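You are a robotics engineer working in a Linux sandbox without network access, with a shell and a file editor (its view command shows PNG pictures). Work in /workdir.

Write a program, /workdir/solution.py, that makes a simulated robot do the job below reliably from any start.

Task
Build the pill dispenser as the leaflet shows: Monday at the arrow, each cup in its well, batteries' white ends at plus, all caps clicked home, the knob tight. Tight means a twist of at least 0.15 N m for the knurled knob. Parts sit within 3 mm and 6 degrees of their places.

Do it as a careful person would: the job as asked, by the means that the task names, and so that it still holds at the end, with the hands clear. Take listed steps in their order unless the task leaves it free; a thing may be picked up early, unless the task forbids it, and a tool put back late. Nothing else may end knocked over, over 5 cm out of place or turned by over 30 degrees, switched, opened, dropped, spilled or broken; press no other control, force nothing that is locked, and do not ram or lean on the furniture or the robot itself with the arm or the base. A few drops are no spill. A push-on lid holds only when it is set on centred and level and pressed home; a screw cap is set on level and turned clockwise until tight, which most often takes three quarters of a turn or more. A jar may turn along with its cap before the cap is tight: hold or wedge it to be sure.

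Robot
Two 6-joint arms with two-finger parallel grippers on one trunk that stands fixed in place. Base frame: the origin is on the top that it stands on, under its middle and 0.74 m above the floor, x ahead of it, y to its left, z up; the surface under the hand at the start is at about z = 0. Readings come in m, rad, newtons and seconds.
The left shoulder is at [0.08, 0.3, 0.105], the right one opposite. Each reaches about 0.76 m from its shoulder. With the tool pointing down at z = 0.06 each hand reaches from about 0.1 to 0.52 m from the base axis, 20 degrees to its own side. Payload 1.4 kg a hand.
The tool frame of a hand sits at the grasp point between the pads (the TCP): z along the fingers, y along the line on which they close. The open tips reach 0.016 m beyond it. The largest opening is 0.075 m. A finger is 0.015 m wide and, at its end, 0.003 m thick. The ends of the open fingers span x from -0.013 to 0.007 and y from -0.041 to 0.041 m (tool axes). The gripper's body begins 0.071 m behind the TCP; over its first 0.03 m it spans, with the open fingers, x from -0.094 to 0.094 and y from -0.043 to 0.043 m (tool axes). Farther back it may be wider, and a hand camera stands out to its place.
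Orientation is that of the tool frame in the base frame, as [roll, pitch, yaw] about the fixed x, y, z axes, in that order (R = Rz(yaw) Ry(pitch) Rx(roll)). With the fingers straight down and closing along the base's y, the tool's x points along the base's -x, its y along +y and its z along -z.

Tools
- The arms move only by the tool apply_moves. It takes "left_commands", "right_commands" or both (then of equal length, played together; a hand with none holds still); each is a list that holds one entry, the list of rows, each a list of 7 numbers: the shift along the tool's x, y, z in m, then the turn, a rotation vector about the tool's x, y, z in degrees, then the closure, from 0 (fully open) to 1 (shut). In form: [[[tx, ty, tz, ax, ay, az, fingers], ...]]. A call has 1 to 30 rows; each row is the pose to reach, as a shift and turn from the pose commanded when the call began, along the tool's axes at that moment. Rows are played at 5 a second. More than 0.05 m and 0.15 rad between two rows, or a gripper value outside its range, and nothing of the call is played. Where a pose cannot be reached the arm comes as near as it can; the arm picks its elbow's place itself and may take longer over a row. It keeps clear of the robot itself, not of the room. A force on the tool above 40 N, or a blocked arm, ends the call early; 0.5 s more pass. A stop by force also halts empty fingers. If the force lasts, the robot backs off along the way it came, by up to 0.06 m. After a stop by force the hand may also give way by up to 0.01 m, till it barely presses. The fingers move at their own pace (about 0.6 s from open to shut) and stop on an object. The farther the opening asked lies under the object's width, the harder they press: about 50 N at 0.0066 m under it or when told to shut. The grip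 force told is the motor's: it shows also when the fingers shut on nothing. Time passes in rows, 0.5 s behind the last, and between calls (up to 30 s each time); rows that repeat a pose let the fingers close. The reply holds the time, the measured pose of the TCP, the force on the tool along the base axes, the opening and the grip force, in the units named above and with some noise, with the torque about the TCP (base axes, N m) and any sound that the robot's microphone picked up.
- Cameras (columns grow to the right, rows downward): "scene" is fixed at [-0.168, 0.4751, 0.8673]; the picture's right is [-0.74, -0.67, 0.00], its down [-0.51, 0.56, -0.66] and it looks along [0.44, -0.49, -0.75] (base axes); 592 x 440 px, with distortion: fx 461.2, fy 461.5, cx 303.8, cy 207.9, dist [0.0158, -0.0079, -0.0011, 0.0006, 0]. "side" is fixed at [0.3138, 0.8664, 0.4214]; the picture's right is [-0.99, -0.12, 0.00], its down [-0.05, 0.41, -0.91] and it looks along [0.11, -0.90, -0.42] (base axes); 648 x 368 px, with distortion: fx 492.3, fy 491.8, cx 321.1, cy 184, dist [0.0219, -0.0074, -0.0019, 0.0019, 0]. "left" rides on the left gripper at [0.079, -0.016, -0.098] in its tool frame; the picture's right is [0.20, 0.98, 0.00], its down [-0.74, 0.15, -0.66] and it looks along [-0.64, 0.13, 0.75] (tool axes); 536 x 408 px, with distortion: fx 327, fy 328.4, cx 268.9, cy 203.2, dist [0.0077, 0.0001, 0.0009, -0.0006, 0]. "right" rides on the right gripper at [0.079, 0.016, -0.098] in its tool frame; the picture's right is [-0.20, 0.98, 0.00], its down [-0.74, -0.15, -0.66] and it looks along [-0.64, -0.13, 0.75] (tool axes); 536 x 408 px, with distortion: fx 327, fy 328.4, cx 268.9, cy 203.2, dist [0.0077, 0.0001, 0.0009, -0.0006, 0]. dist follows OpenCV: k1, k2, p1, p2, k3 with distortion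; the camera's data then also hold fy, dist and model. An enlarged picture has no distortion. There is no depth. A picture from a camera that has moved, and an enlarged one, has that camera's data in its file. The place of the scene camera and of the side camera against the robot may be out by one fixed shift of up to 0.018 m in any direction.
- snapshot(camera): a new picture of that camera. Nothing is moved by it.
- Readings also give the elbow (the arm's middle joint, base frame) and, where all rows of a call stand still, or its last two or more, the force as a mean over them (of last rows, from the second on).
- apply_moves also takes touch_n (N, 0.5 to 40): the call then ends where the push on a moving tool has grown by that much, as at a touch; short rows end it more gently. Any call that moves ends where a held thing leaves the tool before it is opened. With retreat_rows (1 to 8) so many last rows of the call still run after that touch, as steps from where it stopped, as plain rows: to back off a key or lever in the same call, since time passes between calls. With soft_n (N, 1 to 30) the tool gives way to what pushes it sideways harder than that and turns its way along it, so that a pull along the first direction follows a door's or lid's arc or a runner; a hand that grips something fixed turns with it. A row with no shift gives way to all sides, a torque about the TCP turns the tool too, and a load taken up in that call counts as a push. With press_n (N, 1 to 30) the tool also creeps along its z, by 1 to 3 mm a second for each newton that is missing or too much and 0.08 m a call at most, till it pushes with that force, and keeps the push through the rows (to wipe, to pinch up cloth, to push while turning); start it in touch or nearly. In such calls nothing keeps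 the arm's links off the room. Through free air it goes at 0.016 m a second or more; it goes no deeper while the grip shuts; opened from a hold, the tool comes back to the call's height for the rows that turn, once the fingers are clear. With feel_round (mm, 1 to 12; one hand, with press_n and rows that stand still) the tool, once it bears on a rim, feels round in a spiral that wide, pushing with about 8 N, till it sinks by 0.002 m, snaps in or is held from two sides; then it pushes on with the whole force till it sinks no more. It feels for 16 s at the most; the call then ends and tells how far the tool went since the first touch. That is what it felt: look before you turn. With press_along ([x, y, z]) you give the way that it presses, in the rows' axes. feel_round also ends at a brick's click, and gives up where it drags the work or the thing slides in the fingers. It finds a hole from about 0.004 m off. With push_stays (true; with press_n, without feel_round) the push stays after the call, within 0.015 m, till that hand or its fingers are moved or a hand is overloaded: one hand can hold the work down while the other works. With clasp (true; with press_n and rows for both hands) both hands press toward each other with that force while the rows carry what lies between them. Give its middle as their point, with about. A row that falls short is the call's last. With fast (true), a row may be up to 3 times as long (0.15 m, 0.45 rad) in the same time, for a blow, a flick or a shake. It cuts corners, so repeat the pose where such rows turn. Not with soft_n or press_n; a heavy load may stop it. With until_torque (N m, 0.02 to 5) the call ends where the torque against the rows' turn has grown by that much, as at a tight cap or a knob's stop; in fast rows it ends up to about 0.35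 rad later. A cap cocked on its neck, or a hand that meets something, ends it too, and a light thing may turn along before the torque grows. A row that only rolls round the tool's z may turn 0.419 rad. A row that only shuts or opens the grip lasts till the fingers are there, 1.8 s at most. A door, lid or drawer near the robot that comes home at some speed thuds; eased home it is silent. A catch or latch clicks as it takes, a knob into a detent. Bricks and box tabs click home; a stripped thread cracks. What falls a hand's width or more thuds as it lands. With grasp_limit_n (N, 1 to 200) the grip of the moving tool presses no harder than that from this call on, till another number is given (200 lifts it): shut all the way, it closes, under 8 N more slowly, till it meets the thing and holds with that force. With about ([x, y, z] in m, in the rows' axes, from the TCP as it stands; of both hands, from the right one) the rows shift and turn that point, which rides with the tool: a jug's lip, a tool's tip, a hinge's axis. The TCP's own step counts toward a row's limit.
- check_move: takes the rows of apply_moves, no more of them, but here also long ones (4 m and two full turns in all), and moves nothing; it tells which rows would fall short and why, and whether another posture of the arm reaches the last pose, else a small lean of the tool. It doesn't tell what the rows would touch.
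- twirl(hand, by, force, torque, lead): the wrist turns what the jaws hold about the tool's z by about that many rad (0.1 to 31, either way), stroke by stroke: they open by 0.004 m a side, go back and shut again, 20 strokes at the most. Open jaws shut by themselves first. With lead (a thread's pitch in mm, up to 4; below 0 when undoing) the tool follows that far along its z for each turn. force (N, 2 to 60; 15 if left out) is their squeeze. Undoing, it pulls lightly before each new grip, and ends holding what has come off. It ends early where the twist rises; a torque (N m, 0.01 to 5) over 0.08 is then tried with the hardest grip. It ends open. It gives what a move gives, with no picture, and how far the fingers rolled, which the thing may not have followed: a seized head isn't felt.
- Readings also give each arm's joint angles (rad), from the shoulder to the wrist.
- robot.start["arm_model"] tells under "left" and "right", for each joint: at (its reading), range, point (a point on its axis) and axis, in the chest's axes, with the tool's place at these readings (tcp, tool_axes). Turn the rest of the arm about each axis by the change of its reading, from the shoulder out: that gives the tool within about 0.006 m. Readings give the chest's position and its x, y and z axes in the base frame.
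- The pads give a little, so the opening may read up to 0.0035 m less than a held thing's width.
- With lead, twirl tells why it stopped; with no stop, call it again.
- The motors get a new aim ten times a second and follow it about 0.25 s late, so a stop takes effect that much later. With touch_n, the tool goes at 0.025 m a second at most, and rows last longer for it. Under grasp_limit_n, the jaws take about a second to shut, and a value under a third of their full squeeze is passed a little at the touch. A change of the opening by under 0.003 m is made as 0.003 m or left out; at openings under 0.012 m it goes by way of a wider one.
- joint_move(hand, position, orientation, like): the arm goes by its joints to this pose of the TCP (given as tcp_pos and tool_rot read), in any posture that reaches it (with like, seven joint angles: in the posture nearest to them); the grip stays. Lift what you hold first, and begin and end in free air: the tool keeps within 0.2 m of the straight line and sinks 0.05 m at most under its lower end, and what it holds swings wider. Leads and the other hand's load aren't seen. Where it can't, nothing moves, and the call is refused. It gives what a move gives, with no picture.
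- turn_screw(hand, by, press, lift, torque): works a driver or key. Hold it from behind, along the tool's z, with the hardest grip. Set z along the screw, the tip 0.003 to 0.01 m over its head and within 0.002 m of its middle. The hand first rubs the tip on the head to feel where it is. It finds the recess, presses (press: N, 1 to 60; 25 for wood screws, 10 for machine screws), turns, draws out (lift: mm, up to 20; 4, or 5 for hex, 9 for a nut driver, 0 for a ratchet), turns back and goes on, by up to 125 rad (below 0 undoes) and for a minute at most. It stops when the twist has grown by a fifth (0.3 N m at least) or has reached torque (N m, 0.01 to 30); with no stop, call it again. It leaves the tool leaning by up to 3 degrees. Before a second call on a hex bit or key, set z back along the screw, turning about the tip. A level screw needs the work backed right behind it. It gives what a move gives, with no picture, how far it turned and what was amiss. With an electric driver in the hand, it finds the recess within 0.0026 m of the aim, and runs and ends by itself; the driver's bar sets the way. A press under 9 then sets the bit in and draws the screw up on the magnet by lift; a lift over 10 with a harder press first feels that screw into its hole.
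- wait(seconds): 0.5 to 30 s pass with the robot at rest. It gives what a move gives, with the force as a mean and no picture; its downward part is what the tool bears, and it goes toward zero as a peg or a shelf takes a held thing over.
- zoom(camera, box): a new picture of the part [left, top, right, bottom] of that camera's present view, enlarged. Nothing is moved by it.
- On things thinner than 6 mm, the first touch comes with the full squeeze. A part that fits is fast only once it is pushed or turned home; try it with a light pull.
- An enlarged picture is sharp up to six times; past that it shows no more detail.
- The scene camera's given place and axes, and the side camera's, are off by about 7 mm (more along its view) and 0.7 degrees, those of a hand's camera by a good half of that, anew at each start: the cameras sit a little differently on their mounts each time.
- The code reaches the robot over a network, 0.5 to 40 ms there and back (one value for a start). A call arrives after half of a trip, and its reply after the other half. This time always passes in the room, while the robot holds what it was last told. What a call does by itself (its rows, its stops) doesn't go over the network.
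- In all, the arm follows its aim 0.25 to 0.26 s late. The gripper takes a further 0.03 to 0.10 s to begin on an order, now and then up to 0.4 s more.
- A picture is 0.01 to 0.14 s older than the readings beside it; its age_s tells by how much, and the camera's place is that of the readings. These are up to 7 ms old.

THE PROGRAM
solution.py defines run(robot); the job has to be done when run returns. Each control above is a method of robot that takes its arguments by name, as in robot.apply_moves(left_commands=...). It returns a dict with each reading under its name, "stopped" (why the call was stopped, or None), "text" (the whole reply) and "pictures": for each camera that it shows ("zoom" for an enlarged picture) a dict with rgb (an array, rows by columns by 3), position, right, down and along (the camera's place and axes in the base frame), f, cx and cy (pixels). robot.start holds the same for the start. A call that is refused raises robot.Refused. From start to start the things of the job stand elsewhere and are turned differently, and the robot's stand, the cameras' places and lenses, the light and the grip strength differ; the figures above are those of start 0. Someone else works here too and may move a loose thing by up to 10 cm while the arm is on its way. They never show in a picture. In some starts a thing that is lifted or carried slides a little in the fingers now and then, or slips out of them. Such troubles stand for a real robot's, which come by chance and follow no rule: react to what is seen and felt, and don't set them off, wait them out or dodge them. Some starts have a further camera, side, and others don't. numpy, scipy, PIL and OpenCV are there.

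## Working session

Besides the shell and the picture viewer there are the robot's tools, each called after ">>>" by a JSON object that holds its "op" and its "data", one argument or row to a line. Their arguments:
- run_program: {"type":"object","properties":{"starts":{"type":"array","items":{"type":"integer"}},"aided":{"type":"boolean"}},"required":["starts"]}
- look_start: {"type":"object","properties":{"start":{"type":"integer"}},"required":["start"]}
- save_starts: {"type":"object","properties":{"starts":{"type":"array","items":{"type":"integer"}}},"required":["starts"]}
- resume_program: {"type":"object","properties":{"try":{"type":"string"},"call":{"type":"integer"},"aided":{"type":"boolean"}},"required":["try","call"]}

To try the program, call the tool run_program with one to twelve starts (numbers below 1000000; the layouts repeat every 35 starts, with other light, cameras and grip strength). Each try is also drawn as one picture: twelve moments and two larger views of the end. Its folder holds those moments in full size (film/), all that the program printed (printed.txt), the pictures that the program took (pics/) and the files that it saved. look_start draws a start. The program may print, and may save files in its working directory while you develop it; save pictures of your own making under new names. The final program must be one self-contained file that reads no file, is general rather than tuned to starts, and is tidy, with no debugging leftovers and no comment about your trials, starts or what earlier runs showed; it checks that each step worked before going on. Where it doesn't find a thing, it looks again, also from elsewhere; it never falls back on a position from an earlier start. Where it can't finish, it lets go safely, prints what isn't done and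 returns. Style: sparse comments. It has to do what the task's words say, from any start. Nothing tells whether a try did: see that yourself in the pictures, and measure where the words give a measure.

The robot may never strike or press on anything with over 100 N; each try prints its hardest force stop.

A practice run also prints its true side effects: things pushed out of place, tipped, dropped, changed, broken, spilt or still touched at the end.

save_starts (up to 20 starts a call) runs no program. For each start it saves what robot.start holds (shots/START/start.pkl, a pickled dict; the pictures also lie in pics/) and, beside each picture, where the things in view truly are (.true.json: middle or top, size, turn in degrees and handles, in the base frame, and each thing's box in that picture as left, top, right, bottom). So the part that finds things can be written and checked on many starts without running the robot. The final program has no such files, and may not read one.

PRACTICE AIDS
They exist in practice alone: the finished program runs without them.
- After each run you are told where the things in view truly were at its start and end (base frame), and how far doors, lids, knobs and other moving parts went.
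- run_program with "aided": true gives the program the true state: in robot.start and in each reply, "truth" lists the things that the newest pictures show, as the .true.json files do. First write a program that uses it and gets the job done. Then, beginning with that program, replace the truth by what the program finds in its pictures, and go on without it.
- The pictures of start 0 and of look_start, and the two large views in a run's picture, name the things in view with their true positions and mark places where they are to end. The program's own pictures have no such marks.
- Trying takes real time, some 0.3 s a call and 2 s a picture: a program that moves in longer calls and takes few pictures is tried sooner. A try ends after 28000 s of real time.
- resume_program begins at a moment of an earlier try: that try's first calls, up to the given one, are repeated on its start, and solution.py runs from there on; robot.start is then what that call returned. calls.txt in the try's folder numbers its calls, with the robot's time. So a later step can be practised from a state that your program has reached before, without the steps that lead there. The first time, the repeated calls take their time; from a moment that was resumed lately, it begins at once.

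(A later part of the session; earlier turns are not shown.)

>>> {"op": "run_program", "data": {
  "starts": [37,38,43,45,46,47,49,51,54,55,60,67],
  "aided": true
}}

```text
start 37: the program ran to its end; ended at 1077 s after 1727 calls; force stops 0; side effects: none; picture: runs/033_start37/film.png
truly, at the start (base frame, m): dispenser base middle [0.362, 0.113, 0.05], turned -90.0 degrees; monday dose cup middle [0.362, -0.109, 0.016], turned -101.0 degrees; tuesday dose cup middle [0.191, -0.054, 0.016], turned -100.0 degrees; wednesday dose cup middle [0.232, -0.192, 0.016], turned 167.0 degrees; thursday dose cup middle [0.298, -0.089, 0.016], turned -97.0 degrees; friday dose cup middle [0.296, -0.179, 0.016], turned -127.0 degrees; saturday dose cup middle [0.24, -0.292, 0.016], turned -161.0 degrees; sunday dose cup middle [0.273, -0.015, 0.016], turned 24.0 degrees; cup wheel middle [0.405, 0.365, 0.015], turned -43.0 degrees; dispenser cover middle [0.512, -0.248, 0.029], turned 15.0 degrees; cover washer middle [0.426, -0.051, 0.013], turned -79.0 degrees; dispenser battery middle [0.125, 0.053, 0.007], turned -27.0 degrees; dispenser battery middle [0.132, -0.075, 0.007], turned 43.0 degrees; battery hatch middle [0.157, 0.159, 0.011], turned -123.0 degrees; alarm lens middle [0.09, 0.452, 0.012], turned -77.0 degrees; window lid middle [0.238, 0.314, 0.012], turned 14.0 degrees
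truly, at the end (base frame, m): dispenser base middle [0.362, 0.114, 0.05], turned -90.0 degrees; monday dose cup middle [0.346, 0.114, 0.05], turned -81.0 degrees; tuesday dose cup middle [0.368, 0.071, 0.05], turned -71.0 degrees; wednesday dose cup middle [0.414, 0.061, 0.05], turned 147.0 degrees; thursday dose cup middle [0.453, 0.091, 0.05], turned -37.0 degrees; friday dose cup middle [0.452, 0.139, 0.05], turned 36.0 degrees; saturday dose cup middle [0.414, 0.168, 0.05], turned -50.0 degrees; sunday dose cup middle [0.367, 0.157, 0.05], turned 45.0 degrees; cup wheel middle [0.402, 0.115, 0.045], turned -90.0 degrees; dispenser cover middle [0.396, 0.114, 0.057], turned -90.0 degrees; cover washer middle [0.402, 0.115, 0.087], turned -70.0 degrees; dispenser battery middle [0.28, 0.15, 0.037], turned -90.0 degrees; dispenser battery middle [0.251, 0.15, 0.037], turned -90.0 degrees; battery hatch middle [0.265, 0.15, 0.038], turned -90.0 degrees; alarm lens middle [0.28, 0.064, 0.04], turned -126.0 degrees; window lid middle [0.346, 0.114, 0.082], turned 90.0 degrees

start 38: the program ran to its end; ended at 1013 s after 1550 calls; force stops 0; side effects: none; picture: runs/033_start38/film.png
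truly, at the start (base frame, m): dispenser base middle [0.342, -0.369, 0.05], turned 89.0 degrees; monday dose cup middle [0.263, -0.61, 0.016], turned 76.0 degrees; tuesday dose cup middle [0.091, -0.458, 0.016], turned 46.0 degrees; wednesday dose cup middle [0.254, -0.714, 0.016], turned 46.0 degrees; thursday dose cup middle [0.362, -0.535, 0.016], turned -65.0 degrees; friday dose cup middle [0.1, -0.58, 0.016], turned -163.0 degrees; saturday dose cup middle [0.252, -0.785, 0.016], turned -138.0 degrees; sunday dose cup middle [0.26, -0.507, 0.016], turned -108.0 degrees; cup wheel middle [0.351, -0.154, 0.015], turned 93.0 degrees; dispenser cover middle [0.487, -0.748, 0.029], turned -93.0 degrees; cover washer middle [0.44, -0.544, 0.013], turned -103.0 degrees; dispenser battery middle [0.536, -0.047, 0.007], turned -150.0 degrees; dispenser battery middle [0.176, -0.013, 0.007], turned 104.0 degrees; battery hatch middle [0.067, -0.144, 0.011], turned -130.0 degrees; alarm lens middle [0.534, 0.027, 0.012], turned -67.0 degrees; window lid middle [0.267, 0.074, 0.012], turned 154.0 degrees
truly, at the end (base frame, m): dispenser base middle [0.342, -0.369, 0.05], turned 89.0 degrees; monday dose cup middle [0.358, -0.369, 0.05], turned 126.0 degrees; tuesday dose cup middle [0.338, -0.326, 0.05], turned 165.0 degrees; wednesday dose cup middle [0.291, -0.314, 0.05], turned 127.0 degrees; thursday dose cup middle [0.253, -0.342, 0.05], turned 14.0 degrees; friday dose cup middle [0.252, -0.391, 0.05], turned -115.0 degrees; saturday dose cup middle [0.289, -0.422, 0.05], turned -21.0 degrees; sunday dose cup middle [0.336, -0.412, 0.05], turned -78.0 degrees; cup wheel middle [0.302, -0.368, 0.045], turned 89.0 degrees; dispenser cover middle [0.309, -0.368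, 0.057], turned 88.0 degrees; cover washer middle [0.303, -0.368, 0.087], turned -90.0 degrees; dispenser battery middle [0.452, -0.407, 0.037], turned 89.0 degrees; dispenser battery middle [0.423, -0.407, 0.037], turned 89.0 degrees; battery hatch middle [0.437, -0.407, 0.038], turned -91.0 degrees; alarm lens middle [0.425, -0.321, 0.04], turned -53.0 degrees; window lid middle [0.358, -0.37, 0.082], turned 89.0 degrees

start 43: the program ran to its end; ended at 1022 s after 1520 calls; force stops 0; side effects: none; picture: runs/033_start43/film.png
truly, at the start (base frame, m): dispenser base middle [0.36, 0.12, 0.05], turned -90.0 degrees; monday dose cup middle [0.251, -0.086, 0.016], turned -9.0 degrees; tuesday dose cup middle [0.303, -0.072, 0.016], turned 85.0 degrees; wednesday dose cup middle [0.347, -0.226, 0.016], turned -122.0 degrees; thursday dose cup middle [0.408, -0.096, 0.016], turned 44.0 degrees; friday dose cup middle [0.144, -0.082, 0.016], turned -164.0 degrees; saturday dose cup middle [0.29, -0.166, 0.016], turned 48.0 degrees; sunday dose cup middle [0.364, -0.005, 0.016], turned -84.0 degrees; cup wheel middle [0.399, 0.342, 0.015], turned -50.0 degrees; dispenser cover middle [0.506, -0.253, 0.029], turned -23.0 degrees; dispenser battery middle [0.29, 0.527, 0.007], turned 65.0 degrees; dispenser battery middle [0.142, 0.042, 0.007], turned 173.0 degrees; battery hatch middle [0.21, 0.353, 0.011], turned -30.0 degrees; alarm lens middle [0.13, 0.483, 0.012], turned -79.0 degrees; window lid middle [0.136, 0.152, 0.012], turned 43.0 degrees; knurled knob middle [0.394, 0.547, 0.01], turned -124.0 degrees
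truly, at the end (base frame, m): dispenser base middle [0.36, 0.12, 0.05], turned -90.0 degrees; monday dose cup middle [0.345, 0.12, 0.05], turned 41.0 degrees; tuesday dose cup middle [0.366, 0.076, 0.05], turned 55.0 degrees; wednesday dose cup middle [0.412, 0.066, 0.05], turned -3.0 degrees; thursday dose cup middle [0.45, 0.096, 0.05], turned 33.0 degrees; friday dose cup middle [0.451, 0.144, 0.05], turned -103.0 degrees; saturday dose cup middle [0.413, 0.173, 0.05], turned -40.0 degrees; sunday dose cup middle [0.366, 0.163, 0.05], turned 27.0 degrees; cup wheel middle [0.4, 0.12, 0.045], turned -90.0 degrees; dispenser cover middle [0.394, 0.12, 0.057], turned -90.0 degrees; dispenser battery middle [0.25, 0.156, 0.037], turned -90.0 degrees; dispenser battery middle [0.279, 0.156, 0.037], turned -90.0 degrees; battery hatch middle [0.264, 0.156, 0.038], turned -90.0 degrees; alarm lens middle [0.278, 0.07, 0.04], turned 165.0 degrees; window lid middle [0.345, 0.119, 0.082], turned 1.0 degrees; knurled knob middle [0.4, 0.12, 0.098], turned 161.0 degrees

start 45: the program ran to its end; ended at 1098 s after 1650 calls; force stops 0; side effects: none; picture: runs/033_start45/film.png
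truly, at the start (base frame, m): dispenser base middle [0.361, 0.007, 0.05], turned -92.0 degrees; monday dose cup middle [0.327, -0.261, 0.016], turned -86.0 degrees; tuesday dose cup middle [0.19, -0.075, 0.016], turned -10.0 degrees; wednesday dose cup middle [0.257, -0.217, 0.016], turned -22.0 degrees; thursday dose cup middle [0.327, -0.147, 0.016], turned 103.0 degrees; friday dose cup middle [0.243, -0.322, 0.016], turned 10.0 degrees; saturday dose cup middle [0.336, -0.334, 0.016], turned 170.0 degrees; sunday dose cup middle [0.225, -0.147, 0.016], turned -177.0 degrees; cup wheel middle [0.415, 0.245, 0.015], turned -50.0 degrees; dispenser cover middle [0.47, -0.323, 0.029], turned 175.0 degrees; cover washer middle [0.446, -0.15, 0.013], turned -78.0 degrees; dispenser battery middle [0.196, 0.15, 0.007], turned 177.0 degrees; dispenser battery middle [0.139, 0.033, 0.007], turned 83.0 degrees; battery hatch middle [0.202, 0.461, 0.011], turned -38.0 degrees; alarm lens middle [0.244, 0.364, 0.012], turned -136.0 degrees; window lid middle [0.097, 0.177, 0.012], turned 116.0 degrees
truly, at the end (base frame, m): dispenser base middle [0.362, 0.009, 0.05], turned -91.0 degrees; monday dose cup middle [0.347, 0.009, 0.05], turned -76.0 degrees; tuesday dose cup middle [0.368, -0.034, 0.05], turned 9.0 degrees; wednesday dose cup middle [0.415, -0.045, 0.05], turned 49.0 degrees; thursday dose cup middle [0.453, -0.015, 0.05], turned 172.0 degrees; friday dose cup middle [0.452, 0.033, 0.05], turned -10.0 degrees; saturday dose cup middle [0.415, 0.063, 0.05], turned -149.0 degrees; sunday dose cup middle [0.368, 0.053, 0.05], turned -167.0 degrees; cup wheel middle [0.402, 0.009, 0.045], turned -90.0 degrees; dispenser cover middle [0.396, 0.009, 0.057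], turned -91.0 degrees; cover washer middle [0.402, 0.009, 0.087], turned -62.0 degrees; dispenser battery middle [0.282, 0.047, 0.037], turned -91.0 degrees; battery hatch middle [0.267, 0.047, 0.038], turned -91.0 degrees; alarm lens middle [0.28, -0.039, 0.04], turned -166.0 degrees; window lid middle [0.346, 0.01, 0.082], turned 89.0 degrees; knurled knob middle [0.402, 0.009, 0.098], turned 62.0 degrees

start 46: the program ran to its end; ended at 1110 s after 1672 calls; force stops 0; side effects: none; picture: runs/033_start46/film.png
truly, at the start (base frame, m): dispenser base middle [0.36, -0.386, 0.05], turned -90.0 degrees; monday dose cup middle [0.305, -0.627, 0.016], turned -55.0 degrees; tuesday dose cup middle [0.129, -0.434, 0.016], turned 179.0 degrees; wednesday dose cup middle [0.26, -0.7, 0.016], turned 7.0 degrees; thursday dose cup middle [0.377, -0.539, 0.016], turned -105.0 degrees; friday dose cup middle [0.089, -0.553, 0.016], turned 2.0 degrees; saturday dose cup middle [0.36, -0.708, 0.016], turned 177.0 degrees; sunday dose cup middle [0.361, -0.6, 0.016], turned -74.0 degrees; cup wheel middle [0.39, -0.145, 0.015], turned -32.0 degrees; dispenser cover middle [0.516, -0.699, 0.029], turned 100.0 degrees; cover washer middle [0.452, -0.526, 0.013], turned -89.0 degrees; dispenser battery middle [0.147, -0.305, 0.007], turned -45.0 degrees; dispenser battery middle [0.174, -0.418, 0.007], turned -90.0 degrees; battery hatch middle [0.069, -0.135, 0.011], turned 117.0 degrees; alarm lens middle [0.517, 0.042, 0.012], turned 155.0 degrees; window lid middle [0.271, 0.085, 0.012], turned -65.0 degrees
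truly, at the end (base frame, m): dispenser base middle [0.36, -0.386, 0.05], turned -90.0 degrees; monday dose cup middle [0.345, -0.386, 0.05], turned -67.0 degrees; tuesday dose cup middle [0.365, -0.428, 0.05], turned 168.0 degrees; wednesday dose cup middle [0.412, -0.44, 0.05], turned 45.0 degrees; thursday dose cup middle [0.451, -0.412, 0.05], turned -57.0 degrees; friday dose cup middle [0.452, -0.363, 0.05], turned 90.0 degrees; saturday dose cup middle [0.415, -0.333, 0.05], turned -134.0 degrees; sunday dose cup middle [0.367, -0.343, 0.05], turned 25.0 degrees; cup wheel middle [0.401, -0.386, 0.045], turned -91.0 degrees; dispenser cover middle [0.395, -0.386, 0.057], turned -91.0 degrees; dispenser battery middle [0.25, -0.349, 0.037], turned -91.0 degrees; dispenser battery middle [0.279, -0.35, 0.037], turned -90.0 degrees; battery hatch middle [0.265, -0.349, 0.038], turned -91.0 degrees; alarm lens middle [0.278, -0.436, 0.04], turned 14.0 degrees; window lid middle [0.345, -0.386, 0.082], turned -91.0 degrees; knurled knob middle [0.4, -0.386, 0.098], turned -121.0 degrees

start 47: the program ran to its end; ended at 1067 s after 1557 calls; force stops 0; side effects: none; picture: runs/033_start47/film.png
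truly, at the start (base frame, m): dispenser base middle [0.36, 0.12, 0.05], turned -90.0 degrees; monday dose cup middle [0.257, -0.16, 0.016], turned 179.0 degrees; tuesday dose cup middle [0.189, -0.035, 0.016], turned 132.0 degrees; wednesday dose cup middle [0.095, -0.056, 0.016], turned 127.0 degrees; thursday dose cup middle [0.356, -0.078, 0.016], turned -105.0 degrees; friday dose cup middle [0.302, -0.1, 0.016], turned -92.0 degrees; saturday dose cup middle [0.313, -0.162, 0.016], turned -101.0 degrees; sunday dose cup middle [0.319, -0.011, 0.016], turned -120.0 degrees; cup wheel middle [0.393, 0.354, 0.015], turned -173.0 degrees; dispenser cover middle [0.467, -0.248, 0.029], turned -21.0 degrees; cover washer middle [0.444, -0.064, 0.013], turned -88.0 degrees; dispenser battery middle [0.253, -0.04, 0.007], turned 56.0 degrees; dispenser battery middle [0.298, 0.535, 0.007], turned 42.0 degrees; battery hatch middle [0.125, 0.503, 0.011], turned 22.0 degrees; alarm lens middle [0.156, 0.392, 0.012], turned 89.0 degrees; window lid middle [0.134, 0.184, 0.012], turned 52.0 degrees
truly, at the end (base frame, m): dispenser base middle [0.36, 0.121, 0.05], turned -90.0 degrees; monday dose cup middle [0.345, 0.123, 0.05], turned -154.0 degrees; tuesday dose cup middle [0.363, 0.079, 0.05], turned 168.0 degrees; wednesday dose cup middle [0.409, 0.066, 0.05], turned -158.0 degrees; thursday dose cup middle [0.448, 0.093, 0.05], turned -103.0 degrees; friday dose cup middle [0.451, 0.142, 0.05], turned -84.0 degrees; saturday dose cup middle [0.415, 0.174, 0.05], turned -31.0 degrees; sunday dose cup middle [0.368, 0.166, 0.05], turned -42.0 degrees; cup wheel middle [0.4, 0.121, 0.045], turned -93.0 degrees; dispenser cover middle [0.393, 0.12, 0.057],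 turned -90.0 degrees; dispenser battery middle [0.278, 0.157, 0.037], turned -90.0 degrees; dispenser battery middle [0.249, 0.157, 0.037], turned -90.0 degrees; battery hatch middle [0.264, 0.157, 0.038], turned -90.0 degrees; alarm lens middle [0.278, 0.071, 0.04], turned -33.0 degrees; window lid middle [0.344, 0.121, 0.082], turned 180.0 degrees; knurled knob middle [0.4, 0.121, 0.098], turned -111.0 degrees

start 49: the program ran to its end; ended at 1243 s after 1846 calls; force stops 0; side effects: none; picture: runs/033_start49/film.png
truly, at the start (base frame, m): dispenser base middle [0.36, -0.18, 0.05], turned -90.0 degrees; monday dose cup middle [0.314, -0.46, 0.016], turned -17.0 degrees; tuesday dose cup middle [0.245, -0.336, 0.016], turned 161.0 degrees; wednesday dose cup middle [0.222, -0.478, 0.016], turned 129.0 degrees; thursday dose cup middle [0.372, -0.34, 0.016], turned -110.0 degrees; friday dose cup middle [0.164, -0.282, 0.016], turned -28.0 degrees; saturday dose cup middle [0.287, -0.583, 0.016], turned 146.0 degrees; sunday dose cup middle [0.303, -0.324, 0.016], turned 39.0 degrees; cup wheel middle [0.396, 0.047, 0.015], turned -63.0 degrees; dispenser cover middle [0.518, -0.551, 0.029], turned -159.0 degrees; cover washer middle [0.466, -0.362, 0.013], turned -70.0 degrees; dispenser battery middle [0.137, -0.064, 0.007], turned -31.0 degrees; dispenser battery middle [0.379, 0.233, 0.007], turned -106.0 degrees; battery hatch middle [0.113, 0.017, 0.011], turned -91.0 degrees; alarm lens middle [0.114, 0.161, 0.012], turned 91.0 degrees; window lid middle [0.211, 0.135, 0.012], turned 21.0 degrees
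truly, at the end (base frame, m): dispenser base middle [0.313, -0.126, 0.05], turned -90.0 degrees; monday dose cup middle [0.298, -0.126, 0.05], turned 93.0 degrees; tuesday dose cup middle [0.319, -0.169, 0.05], turned 120.0 degrees; wednesday dose cup middle [0.366, -0.18, 0.05], turned -161.0 degrees; thursday dose cup middle [0.403, -0.149, 0.05], turned -50.0 degrees; friday dose cup middle [0.403, -0.102, 0.05], turned -59.0 degrees; saturday dose cup middle [0.365, -0.072, 0.05], turned -125.0 degrees; sunday dose cup middle [0.318, -0.083, 0.05], turned 89.0 degrees; cup wheel middle [0.353, -0.126, 0.045], turned -90.0 degrees; dispenser cover middle [0.346, -0.126, 0.057], turned -91.0 degrees; cover washer middle [0.353, -0.126, 0.087], turned -37.0 degrees; dispenser battery middle [0.203, -0.09, 0.037], turned -91.0 degrees; dispenser battery middle [0.232, -0.09, 0.037], turned -90.0 degrees; battery hatch middle [0.217, -0.089, 0.038], turned -90.0 degrees; alarm lens middle [0.231, -0.176, 0.04], turned 80.0 degrees; window lid middle [0.297, -0.126, 0.082], turned -90.0 degrees

start 51: the program ran to its end; ended at 1133 s after 1664 calls; force stops 0; side effects: none; picture: runs/033_start51/film.png
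truly, at the start (base frame, m): dispenser base middle [0.367, 0.035, 0.05], turned -94.0 degrees; monday dose cup middle [0.309, -0.231, 0.016], turned -89.0 degrees; tuesday dose cup middle [0.1, -0.085, 0.016], turned -16.0 degrees; wednesday dose cup middle [0.217, -0.356, 0.016], turned -95.0 degrees; thursday dose cup middle [0.397, -0.102, 0.016], turned -124.0 degrees; friday dose cup middle [0.228, -0.217, 0.016], turned 164.0 degrees; saturday dose cup middle [0.209, -0.306, 0.016], turned -73.0 degrees; sunday dose cup middle [0.182, 0.008, 0.016], turned -39.0 degrees; cup wheel middle [0.365, 0.259, 0.015], turned -174.0 degrees; dispenser cover middle [0.519, -0.335, 0.029], turned 136.0 degrees; cover washer middle [0.46, -0.107, 0.013], turned -82.0 degrees; dispenser battery middle [0.122, 0.054, 0.007], turned -101.0 degrees; dispenser battery middle [0.452, 0.472, 0.007], turned 10.0 degrees; battery hatch middle [0.178, 0.419, 0.011], turned -102.0 degrees; alarm lens middle [0.172, -0.052, 0.012], turned -59.0 degrees; window lid middle [0.309, 0.402, 0.012], turned 133.0 degrees
truly, at the end (base frame, m): dispenser base middle [0.367, 0.036, 0.05], turned -93.0 degrees; monday dose cup middle [0.351, 0.038, 0.05], turned -13.0 degrees; tuesday dose cup middle [0.369, -0.006, 0.05], turned 29.0 degrees; wednesday dose cup middle [0.414, -0.021, 0.05], turned 20.0 degrees; thursday dose cup middle [0.454, 0.006, 0.05], turned -139.0 degrees; friday dose cup middle [0.458, 0.053, 0.05], turned -179.0 degrees; saturday dose cup middle [0.424, 0.087, 0.05], turned -76.0 degrees; sunday dose cup middle [0.376, 0.08, 0.05], turned -38.0 degrees; cup wheel middle [0.407, 0.034, 0.045], turned -95.0 degrees; dispenser cover middle [0.4, 0.034, 0.057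], turned -93.0 degrees; dispenser battery middle [0.287, 0.077, 0.037], turned -94.0 degrees; dispenser battery middle [0.258, 0.078, 0.037], turned -93.0 degrees; battery hatch middle [0.273, 0.078, 0.038], turned 87.0 degrees; alarm lens middle [0.282, -0.009, 0.04], turned -30.0 degrees; window lid middle [0.351, 0.037, 0.082], turned 87.0 degrees; knurled knob middle [0.407, 0.034, 0.098], turned 60.0 degrees

start 54: the program ran to its end; ended at 1056 s after 1521 calls; force stops 0; side effects: none; picture: runs/033_start54/film.png
truly, at the start (base frame, m): dispenser base middle [0.36, 0.12, 0.05], turned -90.0 degrees; monday dose cup middle [0.278, -0.134, 0.016], turned -79.0 degrees; tuesday dose cup middle [0.067, 0.07, 0.016], turned -122.0 degrees; wednesday dose cup middle [0.096, -0.111, 0.016], turned -102.0 degrees; thursday dose cup middle [0.38, -0.071, 0.016], turned -130.0 degrees; friday dose cup middle [0.155, -0.113, 0.016], turned 38.0 degrees; saturday dose cup middle [0.181, -0.195, 0.016], turned -146.0 degrees; sunday dose cup middle [0.307, -0.066, 0.016], turned 115.0 degrees; cup wheel middle [0.395, 0.371, 0.015], turned -61.0 degrees; dispenser cover middle [0.551, -0.246, 0.029], turned 144.0 degrees; cover washer middle [0.472, -0.063, 0.013], turned -71.0 degrees; dispenser battery middle [0.24, -0.021, 0.007], turned -124.0 degrees; dispenser battery middle [0.14, 0.112, 0.007], turned 134.0 degrees; battery hatch middle [0.184, 0.475, 0.011], turned -78.0 degrees; alarm lens middle [0.248, 0.302, 0.012], turned 108.0 degrees; window lid middle [0.328, 0.594, 0.012], turned 32.0 degrees
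truly, at the end (base frame, m): dispenser base middle [0.36, 0.12, 0.05], turned -90.0 degrees; monday dose cup middle [0.345, 0.121, 0.05], turned -30.0 degrees; tuesday dose cup middle [0.365, 0.077, 0.05], turned 47.0 degrees; wednesday dose cup middle [0.412, 0.066, 0.05], turned -113.0 degrees; thursday dose cup middle [0.45, 0.096, 0.05], turned -82.0 degrees; friday dose cup middle [0.451, 0.144, 0.05], turned 87.0 degrees; saturday dose cup middle [0.415, 0.174, 0.05], turned -81.0 degrees; sunday dose cup middle [0.367, 0.164, 0.05], turned 174.0 degrees; cup wheel middle [0.4, 0.12, 0.045], turned -91.0 degrees; dispenser cover middle [0.394, 0.12, 0.057], turned -91.0 degrees; cover washer middle [0.4, 0.121, 0.087], turned -51.0 degrees; dispenser battery middle [0.278, 0.156, 0.038], turned -90.0 degrees; dispenser battery middle [0.249, 0.156, 0.038], turned -91.0 degrees; battery hatch middle [0.264, 0.156, 0.038], turned 90.0 degrees; alarm lens middle [0.278, 0.07, 0.04], turned 38.0 degrees; window lid middle [0.345, 0.121, 0.082], turned 0.0 degrees

start 55: the program ran to its end; ended at 1305 s after 2132 calls; force stops 0; side effects: none; picture: runs/033_start55/film.png
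truly, at the start (base frame, m): dispenser base middle [0.371, -0.019, 0.05], turned -92.0 degrees; monday dose cup middle [0.376, -0.247, 0.016], turned -122.0 degrees; tuesday dose cup middle [0.191, -0.252, 0.016], turned -81.0 degrees; wednesday dose cup middle [0.246, -0.462, 0.016], turned -161.0 degrees; thursday dose cup middle [0.284, -0.181, 0.016], turned -28.0 degrees; friday dose cup middle [0.101, -0.14, 0.016], turned -156.0 degrees; saturday dose cup middle [0.295, -0.314, 0.016], turned -47.0 degrees; sunday dose cup middle [0.179, -0.058, 0.016], turned -84.0 degrees; cup wheel middle [0.413, 0.201, 0.015], turned 80.0 degrees; dispenser cover middle [0.561, -0.372, 0.029], turned -36.0 degrees; cover washer middle [0.487, -0.15, 0.013], turned -89.0 degrees; dispenser battery middle [0.276, 0.161, 0.007], turned 122.0 degrees; dispenser battery middle [0.18, -0.121, 0.007], turned 93.0 degrees; battery hatch middle [0.284, 0.378, 0.011], turned 55.0 degrees; alarm lens middle [0.205, 0.214, 0.012], turned -26.0 degrees; window lid middle [0.448, 0.353, 0.012], turned 16.0 degrees
truly, at the end (base frame, m): dispenser base middle [0.371, -0.019, 0.05], turned -92.0 degrees; monday dose cup middle [0.355, -0.018, 0.05], turned -64.0 degrees; tuesday dose cup middle [0.375, -0.063, 0.05], turned -13.0 degrees; wednesday dose cup middle [0.422, -0.075, 0.05], turned -122.0 degrees; thursday dose cup middle [0.284, -0.181, 0.016], turned -28.0 degrees; friday dose cup middle [0.101, -0.14, 0.016], turned -156.0 degrees; sunday dose cup middle [0.179, -0.058, 0.016], turned -84.0 degrees; cup wheel middle [0.411, -0.02, 0.045], turned -92.0 degrees; dispenser cover middle [0.561, -0.372, 0.029], turned -36.0 degrees; cover washer middle [0.487, -0.15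, 0.013], turned -89.0 degrees; dispenser battery middle [0.291, 0.02, 0.037], turned -92.0 degrees; dispenser battery middle [0.262, 0.021, 0.037], turned -92.0 degrees; battery hatch middle [0.277, 0.021, 0.038], turned -92.0 degrees; alarm lens middle [0.288, -0.066, 0.04], turned 102.0 degrees; window lid middle [0.448, 0.353, 0.012], turned 16.0 degrees; knurled knob middle [0.514, 0.337, 0.01], turned 3.0 degrees
Gave up, as the hand doesn't get to its place. Not done: fit the Sunday cup, fit the Saturday cup, fit the Friday cup, fit the Thursday cup, fit the cover, fit the washer, fit the knob, tighten the knob, fit the window lid

start 60: the program ran to its end; ended at 1271 s after 1962 calls; force stops 0; side effects: none; picture: runs/033_start60/film.png
truly, at the start (base frame, m): dispenser base middle [0.36, 0.12, 0.05], turned -90.0 degrees; monday dose cup middle [0.32, -0.052, 0.016], turned 12.0 degrees; tuesday dose cup middle [0.279, -0.128, 0.016], turned -127.0 degrees; wednesday dose cup middle [0.232, -0.204, 0.016], turned 94.0 degrees; friday dose cup middle [0.117, -0.013, 0.016], turned -99.0 degrees; saturday dose cup middle [0.355, -0.198, 0.016], turned -59.0 degrees; sunday dose cup middle [0.347, -0.001, 0.016], turned -6.0 degrees; cup wheel middle [0.393, 0.343, 0.015], turned -52.0 degrees; dispenser cover middle [0.527, -0.224, 0.029], turned 22.0 degrees; cover washer middle [0.472, -0.027, 0.013], turned -77.0 degrees; dispenser battery middle [0.124, 0.099, 0.007], turned 163.0 degrees; dispenser battery middle [0.136, 0.15, 0.007], turned 166.0 degrees; battery hatch middle [0.169, 0.269, 0.011], turned -67.0 degrees; alarm lens middle [0.133, 0.39, 0.012], turned -127.0 degrees; window lid middle [0.441, 0.562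, 0.012], turned -34.0 degrees; knurled knob middle [0.546, 0.441, 0.01], turned 30.0 degrees
truly, at the end (base frame, m): dispenser base middle [0.359, 0.122, 0.05], turned -89.0 degrees; monday dose cup middle [0.344, 0.121, 0.05], turned 84.0 degrees; tuesday dose cup middle [0.366, 0.078, 0.05], turned -86.0 degrees; wednesday dose cup middle [0.413, 0.069, 0.05], turned 35.0 degrees; thursday dose cup middle [0.45, 0.1, 0.05], turned -172.0 degrees; friday dose cup middle [0.449, 0.148, 0.05], turned -17.0 degrees; saturday dose cup middle [0.411, 0.176, 0.05], turned 53.0 degrees; sunday dose cup middle [0.364, 0.165, 0.05], turned 76.0 degrees; cup wheel middle [0.399, 0.122, 0.045], turned -89.0 degrees; dispenser cover middle [0.393, 0.122, 0.057], turned -89.0 degrees; cover washer middle [0.399, 0.122, 0.087], turned -81.0 degrees; dispenser battery middle [0.277, 0.157, 0.037], turned -90.0 degrees; dispenser battery middle [0.248, 0.156, 0.037], turned -90.0 degrees; battery hatch middle [0.263, 0.157, 0.038], turned -89.0 degrees; alarm lens middle [0.277, 0.071, 0.04], turned 95.0 degrees; window lid middle [0.343, 0.121, 0.082], turned -89.0 degrees

start 67: the program ran to its end; ended at 1156 s after 1734 calls; force stops 0; side effects: none; picture: runs/033_start67/film.png
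truly, at the start (base frame, m): dispenser base middle [0.36, 0.02, 0.05], turned -90.0 degrees; monday dose cup middle [0.226, -0.182, 0.016], turned -88.0 degrees; tuesday dose cup middle [0.306, -0.203, 0.016], turned -55.0 degrees; wednesday dose cup middle [0.236, -0.3, 0.016], turned 137.0 degrees; thursday dose cup middle [0.382, -0.128, 0.016], turned 66.0 degrees; friday dose cup middle [0.186, -0.121, 0.016], turned 54.0 degrees; saturday dose cup middle [0.293, -0.257, 0.016], turned 78.0 degrees; sunday dose cup middle [0.195, -0.059, 0.016], turned -100.0 degrees; cup wheel middle [0.404, 0.272, 0.015], turned 84.0 degrees; dispenser cover middle [0.527, -0.343, 0.029], turned -11.0 degrees; cover washer middle [0.451, -0.149, 0.013], turned -112.0 degrees; dispenser battery middle [0.097, -0.019, 0.007], turned 73.0 degrees; dispenser battery middle [0.148, 0.16, 0.007], turned 154.0 degrees; battery hatch middle [0.399, 0.431, 0.011], turned 163.0 degrees; alarm lens middle [0.478, 0.48, 0.012], turned 56.0 degrees; window lid middle [0.225, 0.345, 0.012], turned -31.0 degrees
truly, at the end (base frame, m): dispenser base middle [0.361, 0.022, 0.05], turned -89.0 degrees; monday dose cup middle [0.345, 0.023, 0.05], turned -59.0 degrees; tuesday dose cup middle [0.364, -0.02, 0.05], turned -95.0 degrees; wednesday dose cup middle [0.411, -0.033, 0.05], turned 159.0 degrees; thursday dose cup middle [0.451, -0.003, 0.05], turned 64.0 degrees; friday dose cup middle [0.451, 0.045, 0.05], turned 72.0 degrees; saturday dose cup middle [0.415, 0.076, 0.05], turned 38.0 degrees; sunday dose cup middle [0.367, 0.066, 0.05], turned -22.0 degrees; cup wheel middle [0.4, 0.022, 0.045], turned -92.0 degrees; dispenser cover middle [0.394, 0.022, 0.057], turned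 -89.0 degrees; cover washer middle [0.4, 0.022, 0.087], turned -88.0 degrees; dispenser battery middle [0.279, 0.057, 0.037], turned -90.0 degrees; dispenser battery middle [0.25, 0.056, 0.037], turned -89.0 degrees; battery hatch middle [0.264, 0.057, 0.038], turned 91.0 degrees; alarm lens middle [0.279, -0.029, 0.04], turned -3.0 degrees; window lid middle [0.344, 0.021, 0.082], turned -89.0 degrees
```

```bash
cd /workdir; cat dev/why.sh; for d in runs/033_*; do echo "== $d $(tail -1 $d/log.txt)"; grep "^!!\|GAVE\|## makeshift\|found" $d/log.txt | cut -c1-170; done
```

```text
#!/bin/bash
# usage: why.sh RUNPREFIX
for d in /workdir/runs/$1_*; do echo "=== $(basename $d) $(grep -c '^== state' $d/log.txt) states"; grep "^!!" $d/log.txt | sed 's/persist>//; s/fit_in>//; s/ call [0-9]*//; s/>g>/>/g' | uniq -c | cut -c1-170; grep -A30 "^Traceback" $d/log.txt | grep -v "^ *\^\|^$" | tail -1 | cut -c1-150; done
== runs/033_start37 END real 2404 cpu 135
  found base [0.41 0.13] call 8
== runs/033_start38 END real 2329 cpu 132
  found base [ 0.28 -0.38] call 8
!! Lost('the alarm lens is not where it was') persist>fit_in>fetch>grasp>sight_part call 237
  found alarm lens [0.64 0.  ] call 241
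== runs/033_start43 END real 2333 cpu 111
  found base [0.42 0.1 ] call 8
!! Lost('the alarm lens is not where it was') persist>fit_in>fetch>grasp>sight_part call 259
  found alarm lens [0.17 0.51] call 267
== runs/033_start45 END real 2471 cpu 127
  found base [ 0.4  -0.01] call 8
!! Lost('the cover is not where it was') persist>fit_in>fetch>rise>glide>follow>follow>play call 1142
  found cover [ 0.46 -0.34] call 1146
== runs/033_start46 END real 2399 cpu 139
  found base [ 0.4  -0.41] call 8
## makeshift battery right [  2.8 -17.0  20.0 |  2.6 14.8  -0.0] yaw -100 (np.float64(0.027331896334902007), 0.014) shunned 0 call 159
## makeshift battery hatch left [ 22.1   0.0  22.4 |  0.0 10.0   0.0] yaw 0 (np.float64(0.075), 0.064) shunned 1 call 387
== runs/033_start47 END real 2392 cpu 124
  found base [0.42 0.11] call 8
!! Lost('the Thursday cup is not where it was') persist>fit_in>fetch>grasp>sight_part call 937
  found Thursday cup [ 0.37 -0.13] call 941
== runs/033_start49 END real 2757 cpu 169
  found base [ 0.4  -0.19] call 8
!! Trouble('something is in the way') persist>fit_in>fetch>grasp>approach call 340
!! Trouble('something is in the way') persist>fit_in>fetch>grasp>approach call 450
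!! Trouble('something is in the way') persist>fit_in>fetch>grasp>approach call 476
== runs/033_start51 END real 2402 cpu 153
  found base [0.41 0.03] call 60
!! Lost('the Sunday cup is not where it was') persist>fit_in>fetch>grasp>sight_part call 829
  found Sunday cup [ 0.11 -0.03] call 833
== runs/033_start54 END real 2307 cpu 134
  found base [0.4  0.11] call 8
== runs/033_start55 END real 2535 cpu 229
  found base [ 0.42 -0.03] call 9
!! Trouble('stopped on the way') persist>survey>spot>sweep>travel call 95
  found base [ 0.42 -0.03] call 97
!! Trouble("the hand doesn't get to its place") persist>fit_in>fetch>grasp>centre call 276
!! Trouble("the hand doesn't get to its place") persist>fit_in>fetch>grasp>centre call 313
!! Trouble('something is in the way') persist>fit_in>fetch>grasp>approach call 473
!! Trouble("the hand doesn't get to its place") persist>fit_in>fetch>grasp>centre call 653
!! Trouble("the hand doesn't get to its place") persist>fit_in>fetch>grasp>centre call 688
!! Trouble("the hand doesn't get to its place") persist>fit_in>fetch>grasp>centre call 723
!! Trouble('something is in the way') persist>fit_in>insert>approach call 773
!! Trouble("the hand doesn't get to its place") persist>fit_in>insert>centre call 805
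!! Trouble('something is in the way') persist>fit_in>insert>approach call 819
!! Trouble('something is in the way') persist>fit_in>insert>approach call 979
!! Trouble("the hand doesn't get to its place") persist>fit_in>insert>centre call 1013
!! Trouble('something is in the way') persist>fit_in>insert>approach call 1037
!! Trouble("the hand doesn't get to its place") persist>fit_in>insert>centre call 1132
!! Trouble("the hand doesn't get to its place") persist>fit_in>insert>centre call 1170
!! Trouble('something is in the way') persist>fit_in>insert>approach call 1190
!! Trouble('something is in the way') persist>fit_in>insert>approach call 1375
!! Trouble('something is in the way') persist>fit_in>insert>approach call 1411
!! Trouble("the hand doesn't get to its place") persist>fit_in>insert>centre call 1489
!! Trouble('something is in the way') persist>fit_in>fetch>grasp>approach call 1914
!! Trouble('something is in the way') persist>fit_in>fetch>grasp>approach call 1930
!! Trouble('something is in the way') persist>fit_in>fetch>grasp>approach call 1950
!! Trouble('something is in the way') persist>fit_in>fetch>grasp>approach call 1966
!! Trouble("the hand doesn't get to its place") persist>fit_in>fetch>grasp>centre call 2007
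!! Trouble('something is in the way') persist>fit_in>fetch>grasp>approach call 2031
!! Trouble('something is in the way') persist>fit_in>fetch>grasp>approach call 2062
!! Trouble('something is in the way') persist>fit_in>fetch>grasp>approach call 2078
!! Trouble("the hand doesn't get to its place") persist>fit_in>fetch>grasp>centre call 2125
GAVE UP
== runs/033_start60 END real 2638 cpu 154
  found base [0.39 0.12] call 13
!! Trouble('something is in the way') persist>fit_in>fetch>grasp>approach call 299
## makeshift battery hatch left [ 23.9  -1.3  22.3 |  7.0 19.9   0.0] yaw -1 (np.float64(0.075), 0.064) shunned 0 call 399
!! Trouble("the hand doesn't get to its place") persist>fit_in>fetch>grasp>centre call 826
!! Trouble("the hand doesn't get to its place") persist>fit_in>fetch>grasp>centre call 1789
!! Trouble("the hand doesn't get to its place") persist>fit_in>fetch>grasp>centre call 1820
!! Trouble("the hand doesn't get to its place") persist>fit_in>fetch>grasp>centre call 1853
!! Trouble("the hand doesn't get to its place") persist>fit_in>fetch>grasp>centre call 1886
== runs/033_start67 END real 2443 cpu 126
  found base [0.4  0.04] call 9
!! Lost('the Wednesday cup is not where it was') persist>fit_in>fetch>grasp>sight_part call 637
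  found Wednesday cup [ 0.23 -0.38] call 671
```

```bash
cd /workdir && ls && ls runs | tail -15 && wc -l src/*.py && cat dev/why.sh
```

```text
dev
pics
runs
shots
solution.py
src
start0
v
032_start83
032_start87
032_start88
033_start37
033_start38
033_start43
033_start45
033_start46
033_start47
033_start49
033_start51
033_start54
033_start55
033_start60
033_start67
   125 src/10_geom.py
   151 src/20_solids.py
   167 src/30_parts.py
   243 src/40_vision.py
   242 src/50_arm.py
   342 src/60_plan.py
   152 src/70_watch.py
   189 src/75_search.py
   360 src/80_job.py
  1971 total
#!/bin/bash
# usage: why.sh RUNPREFIX
for d in /workdir/runs/$1_*; do echo "=== $(basename $d) $(grep -c '^== state' $d/log.txt) states"; grep "^!!" $d/log.txt | sed 's/persist>//; s/fit_in>//; s/ call [0-9]*//; s/>g>/>/g' | uniq -c | cut -c1-170; grep -A30 "^Traceback" $d/log.txt | grep -v "^ *\^\|^$" | tail -1 | cut -c1-150; done
```

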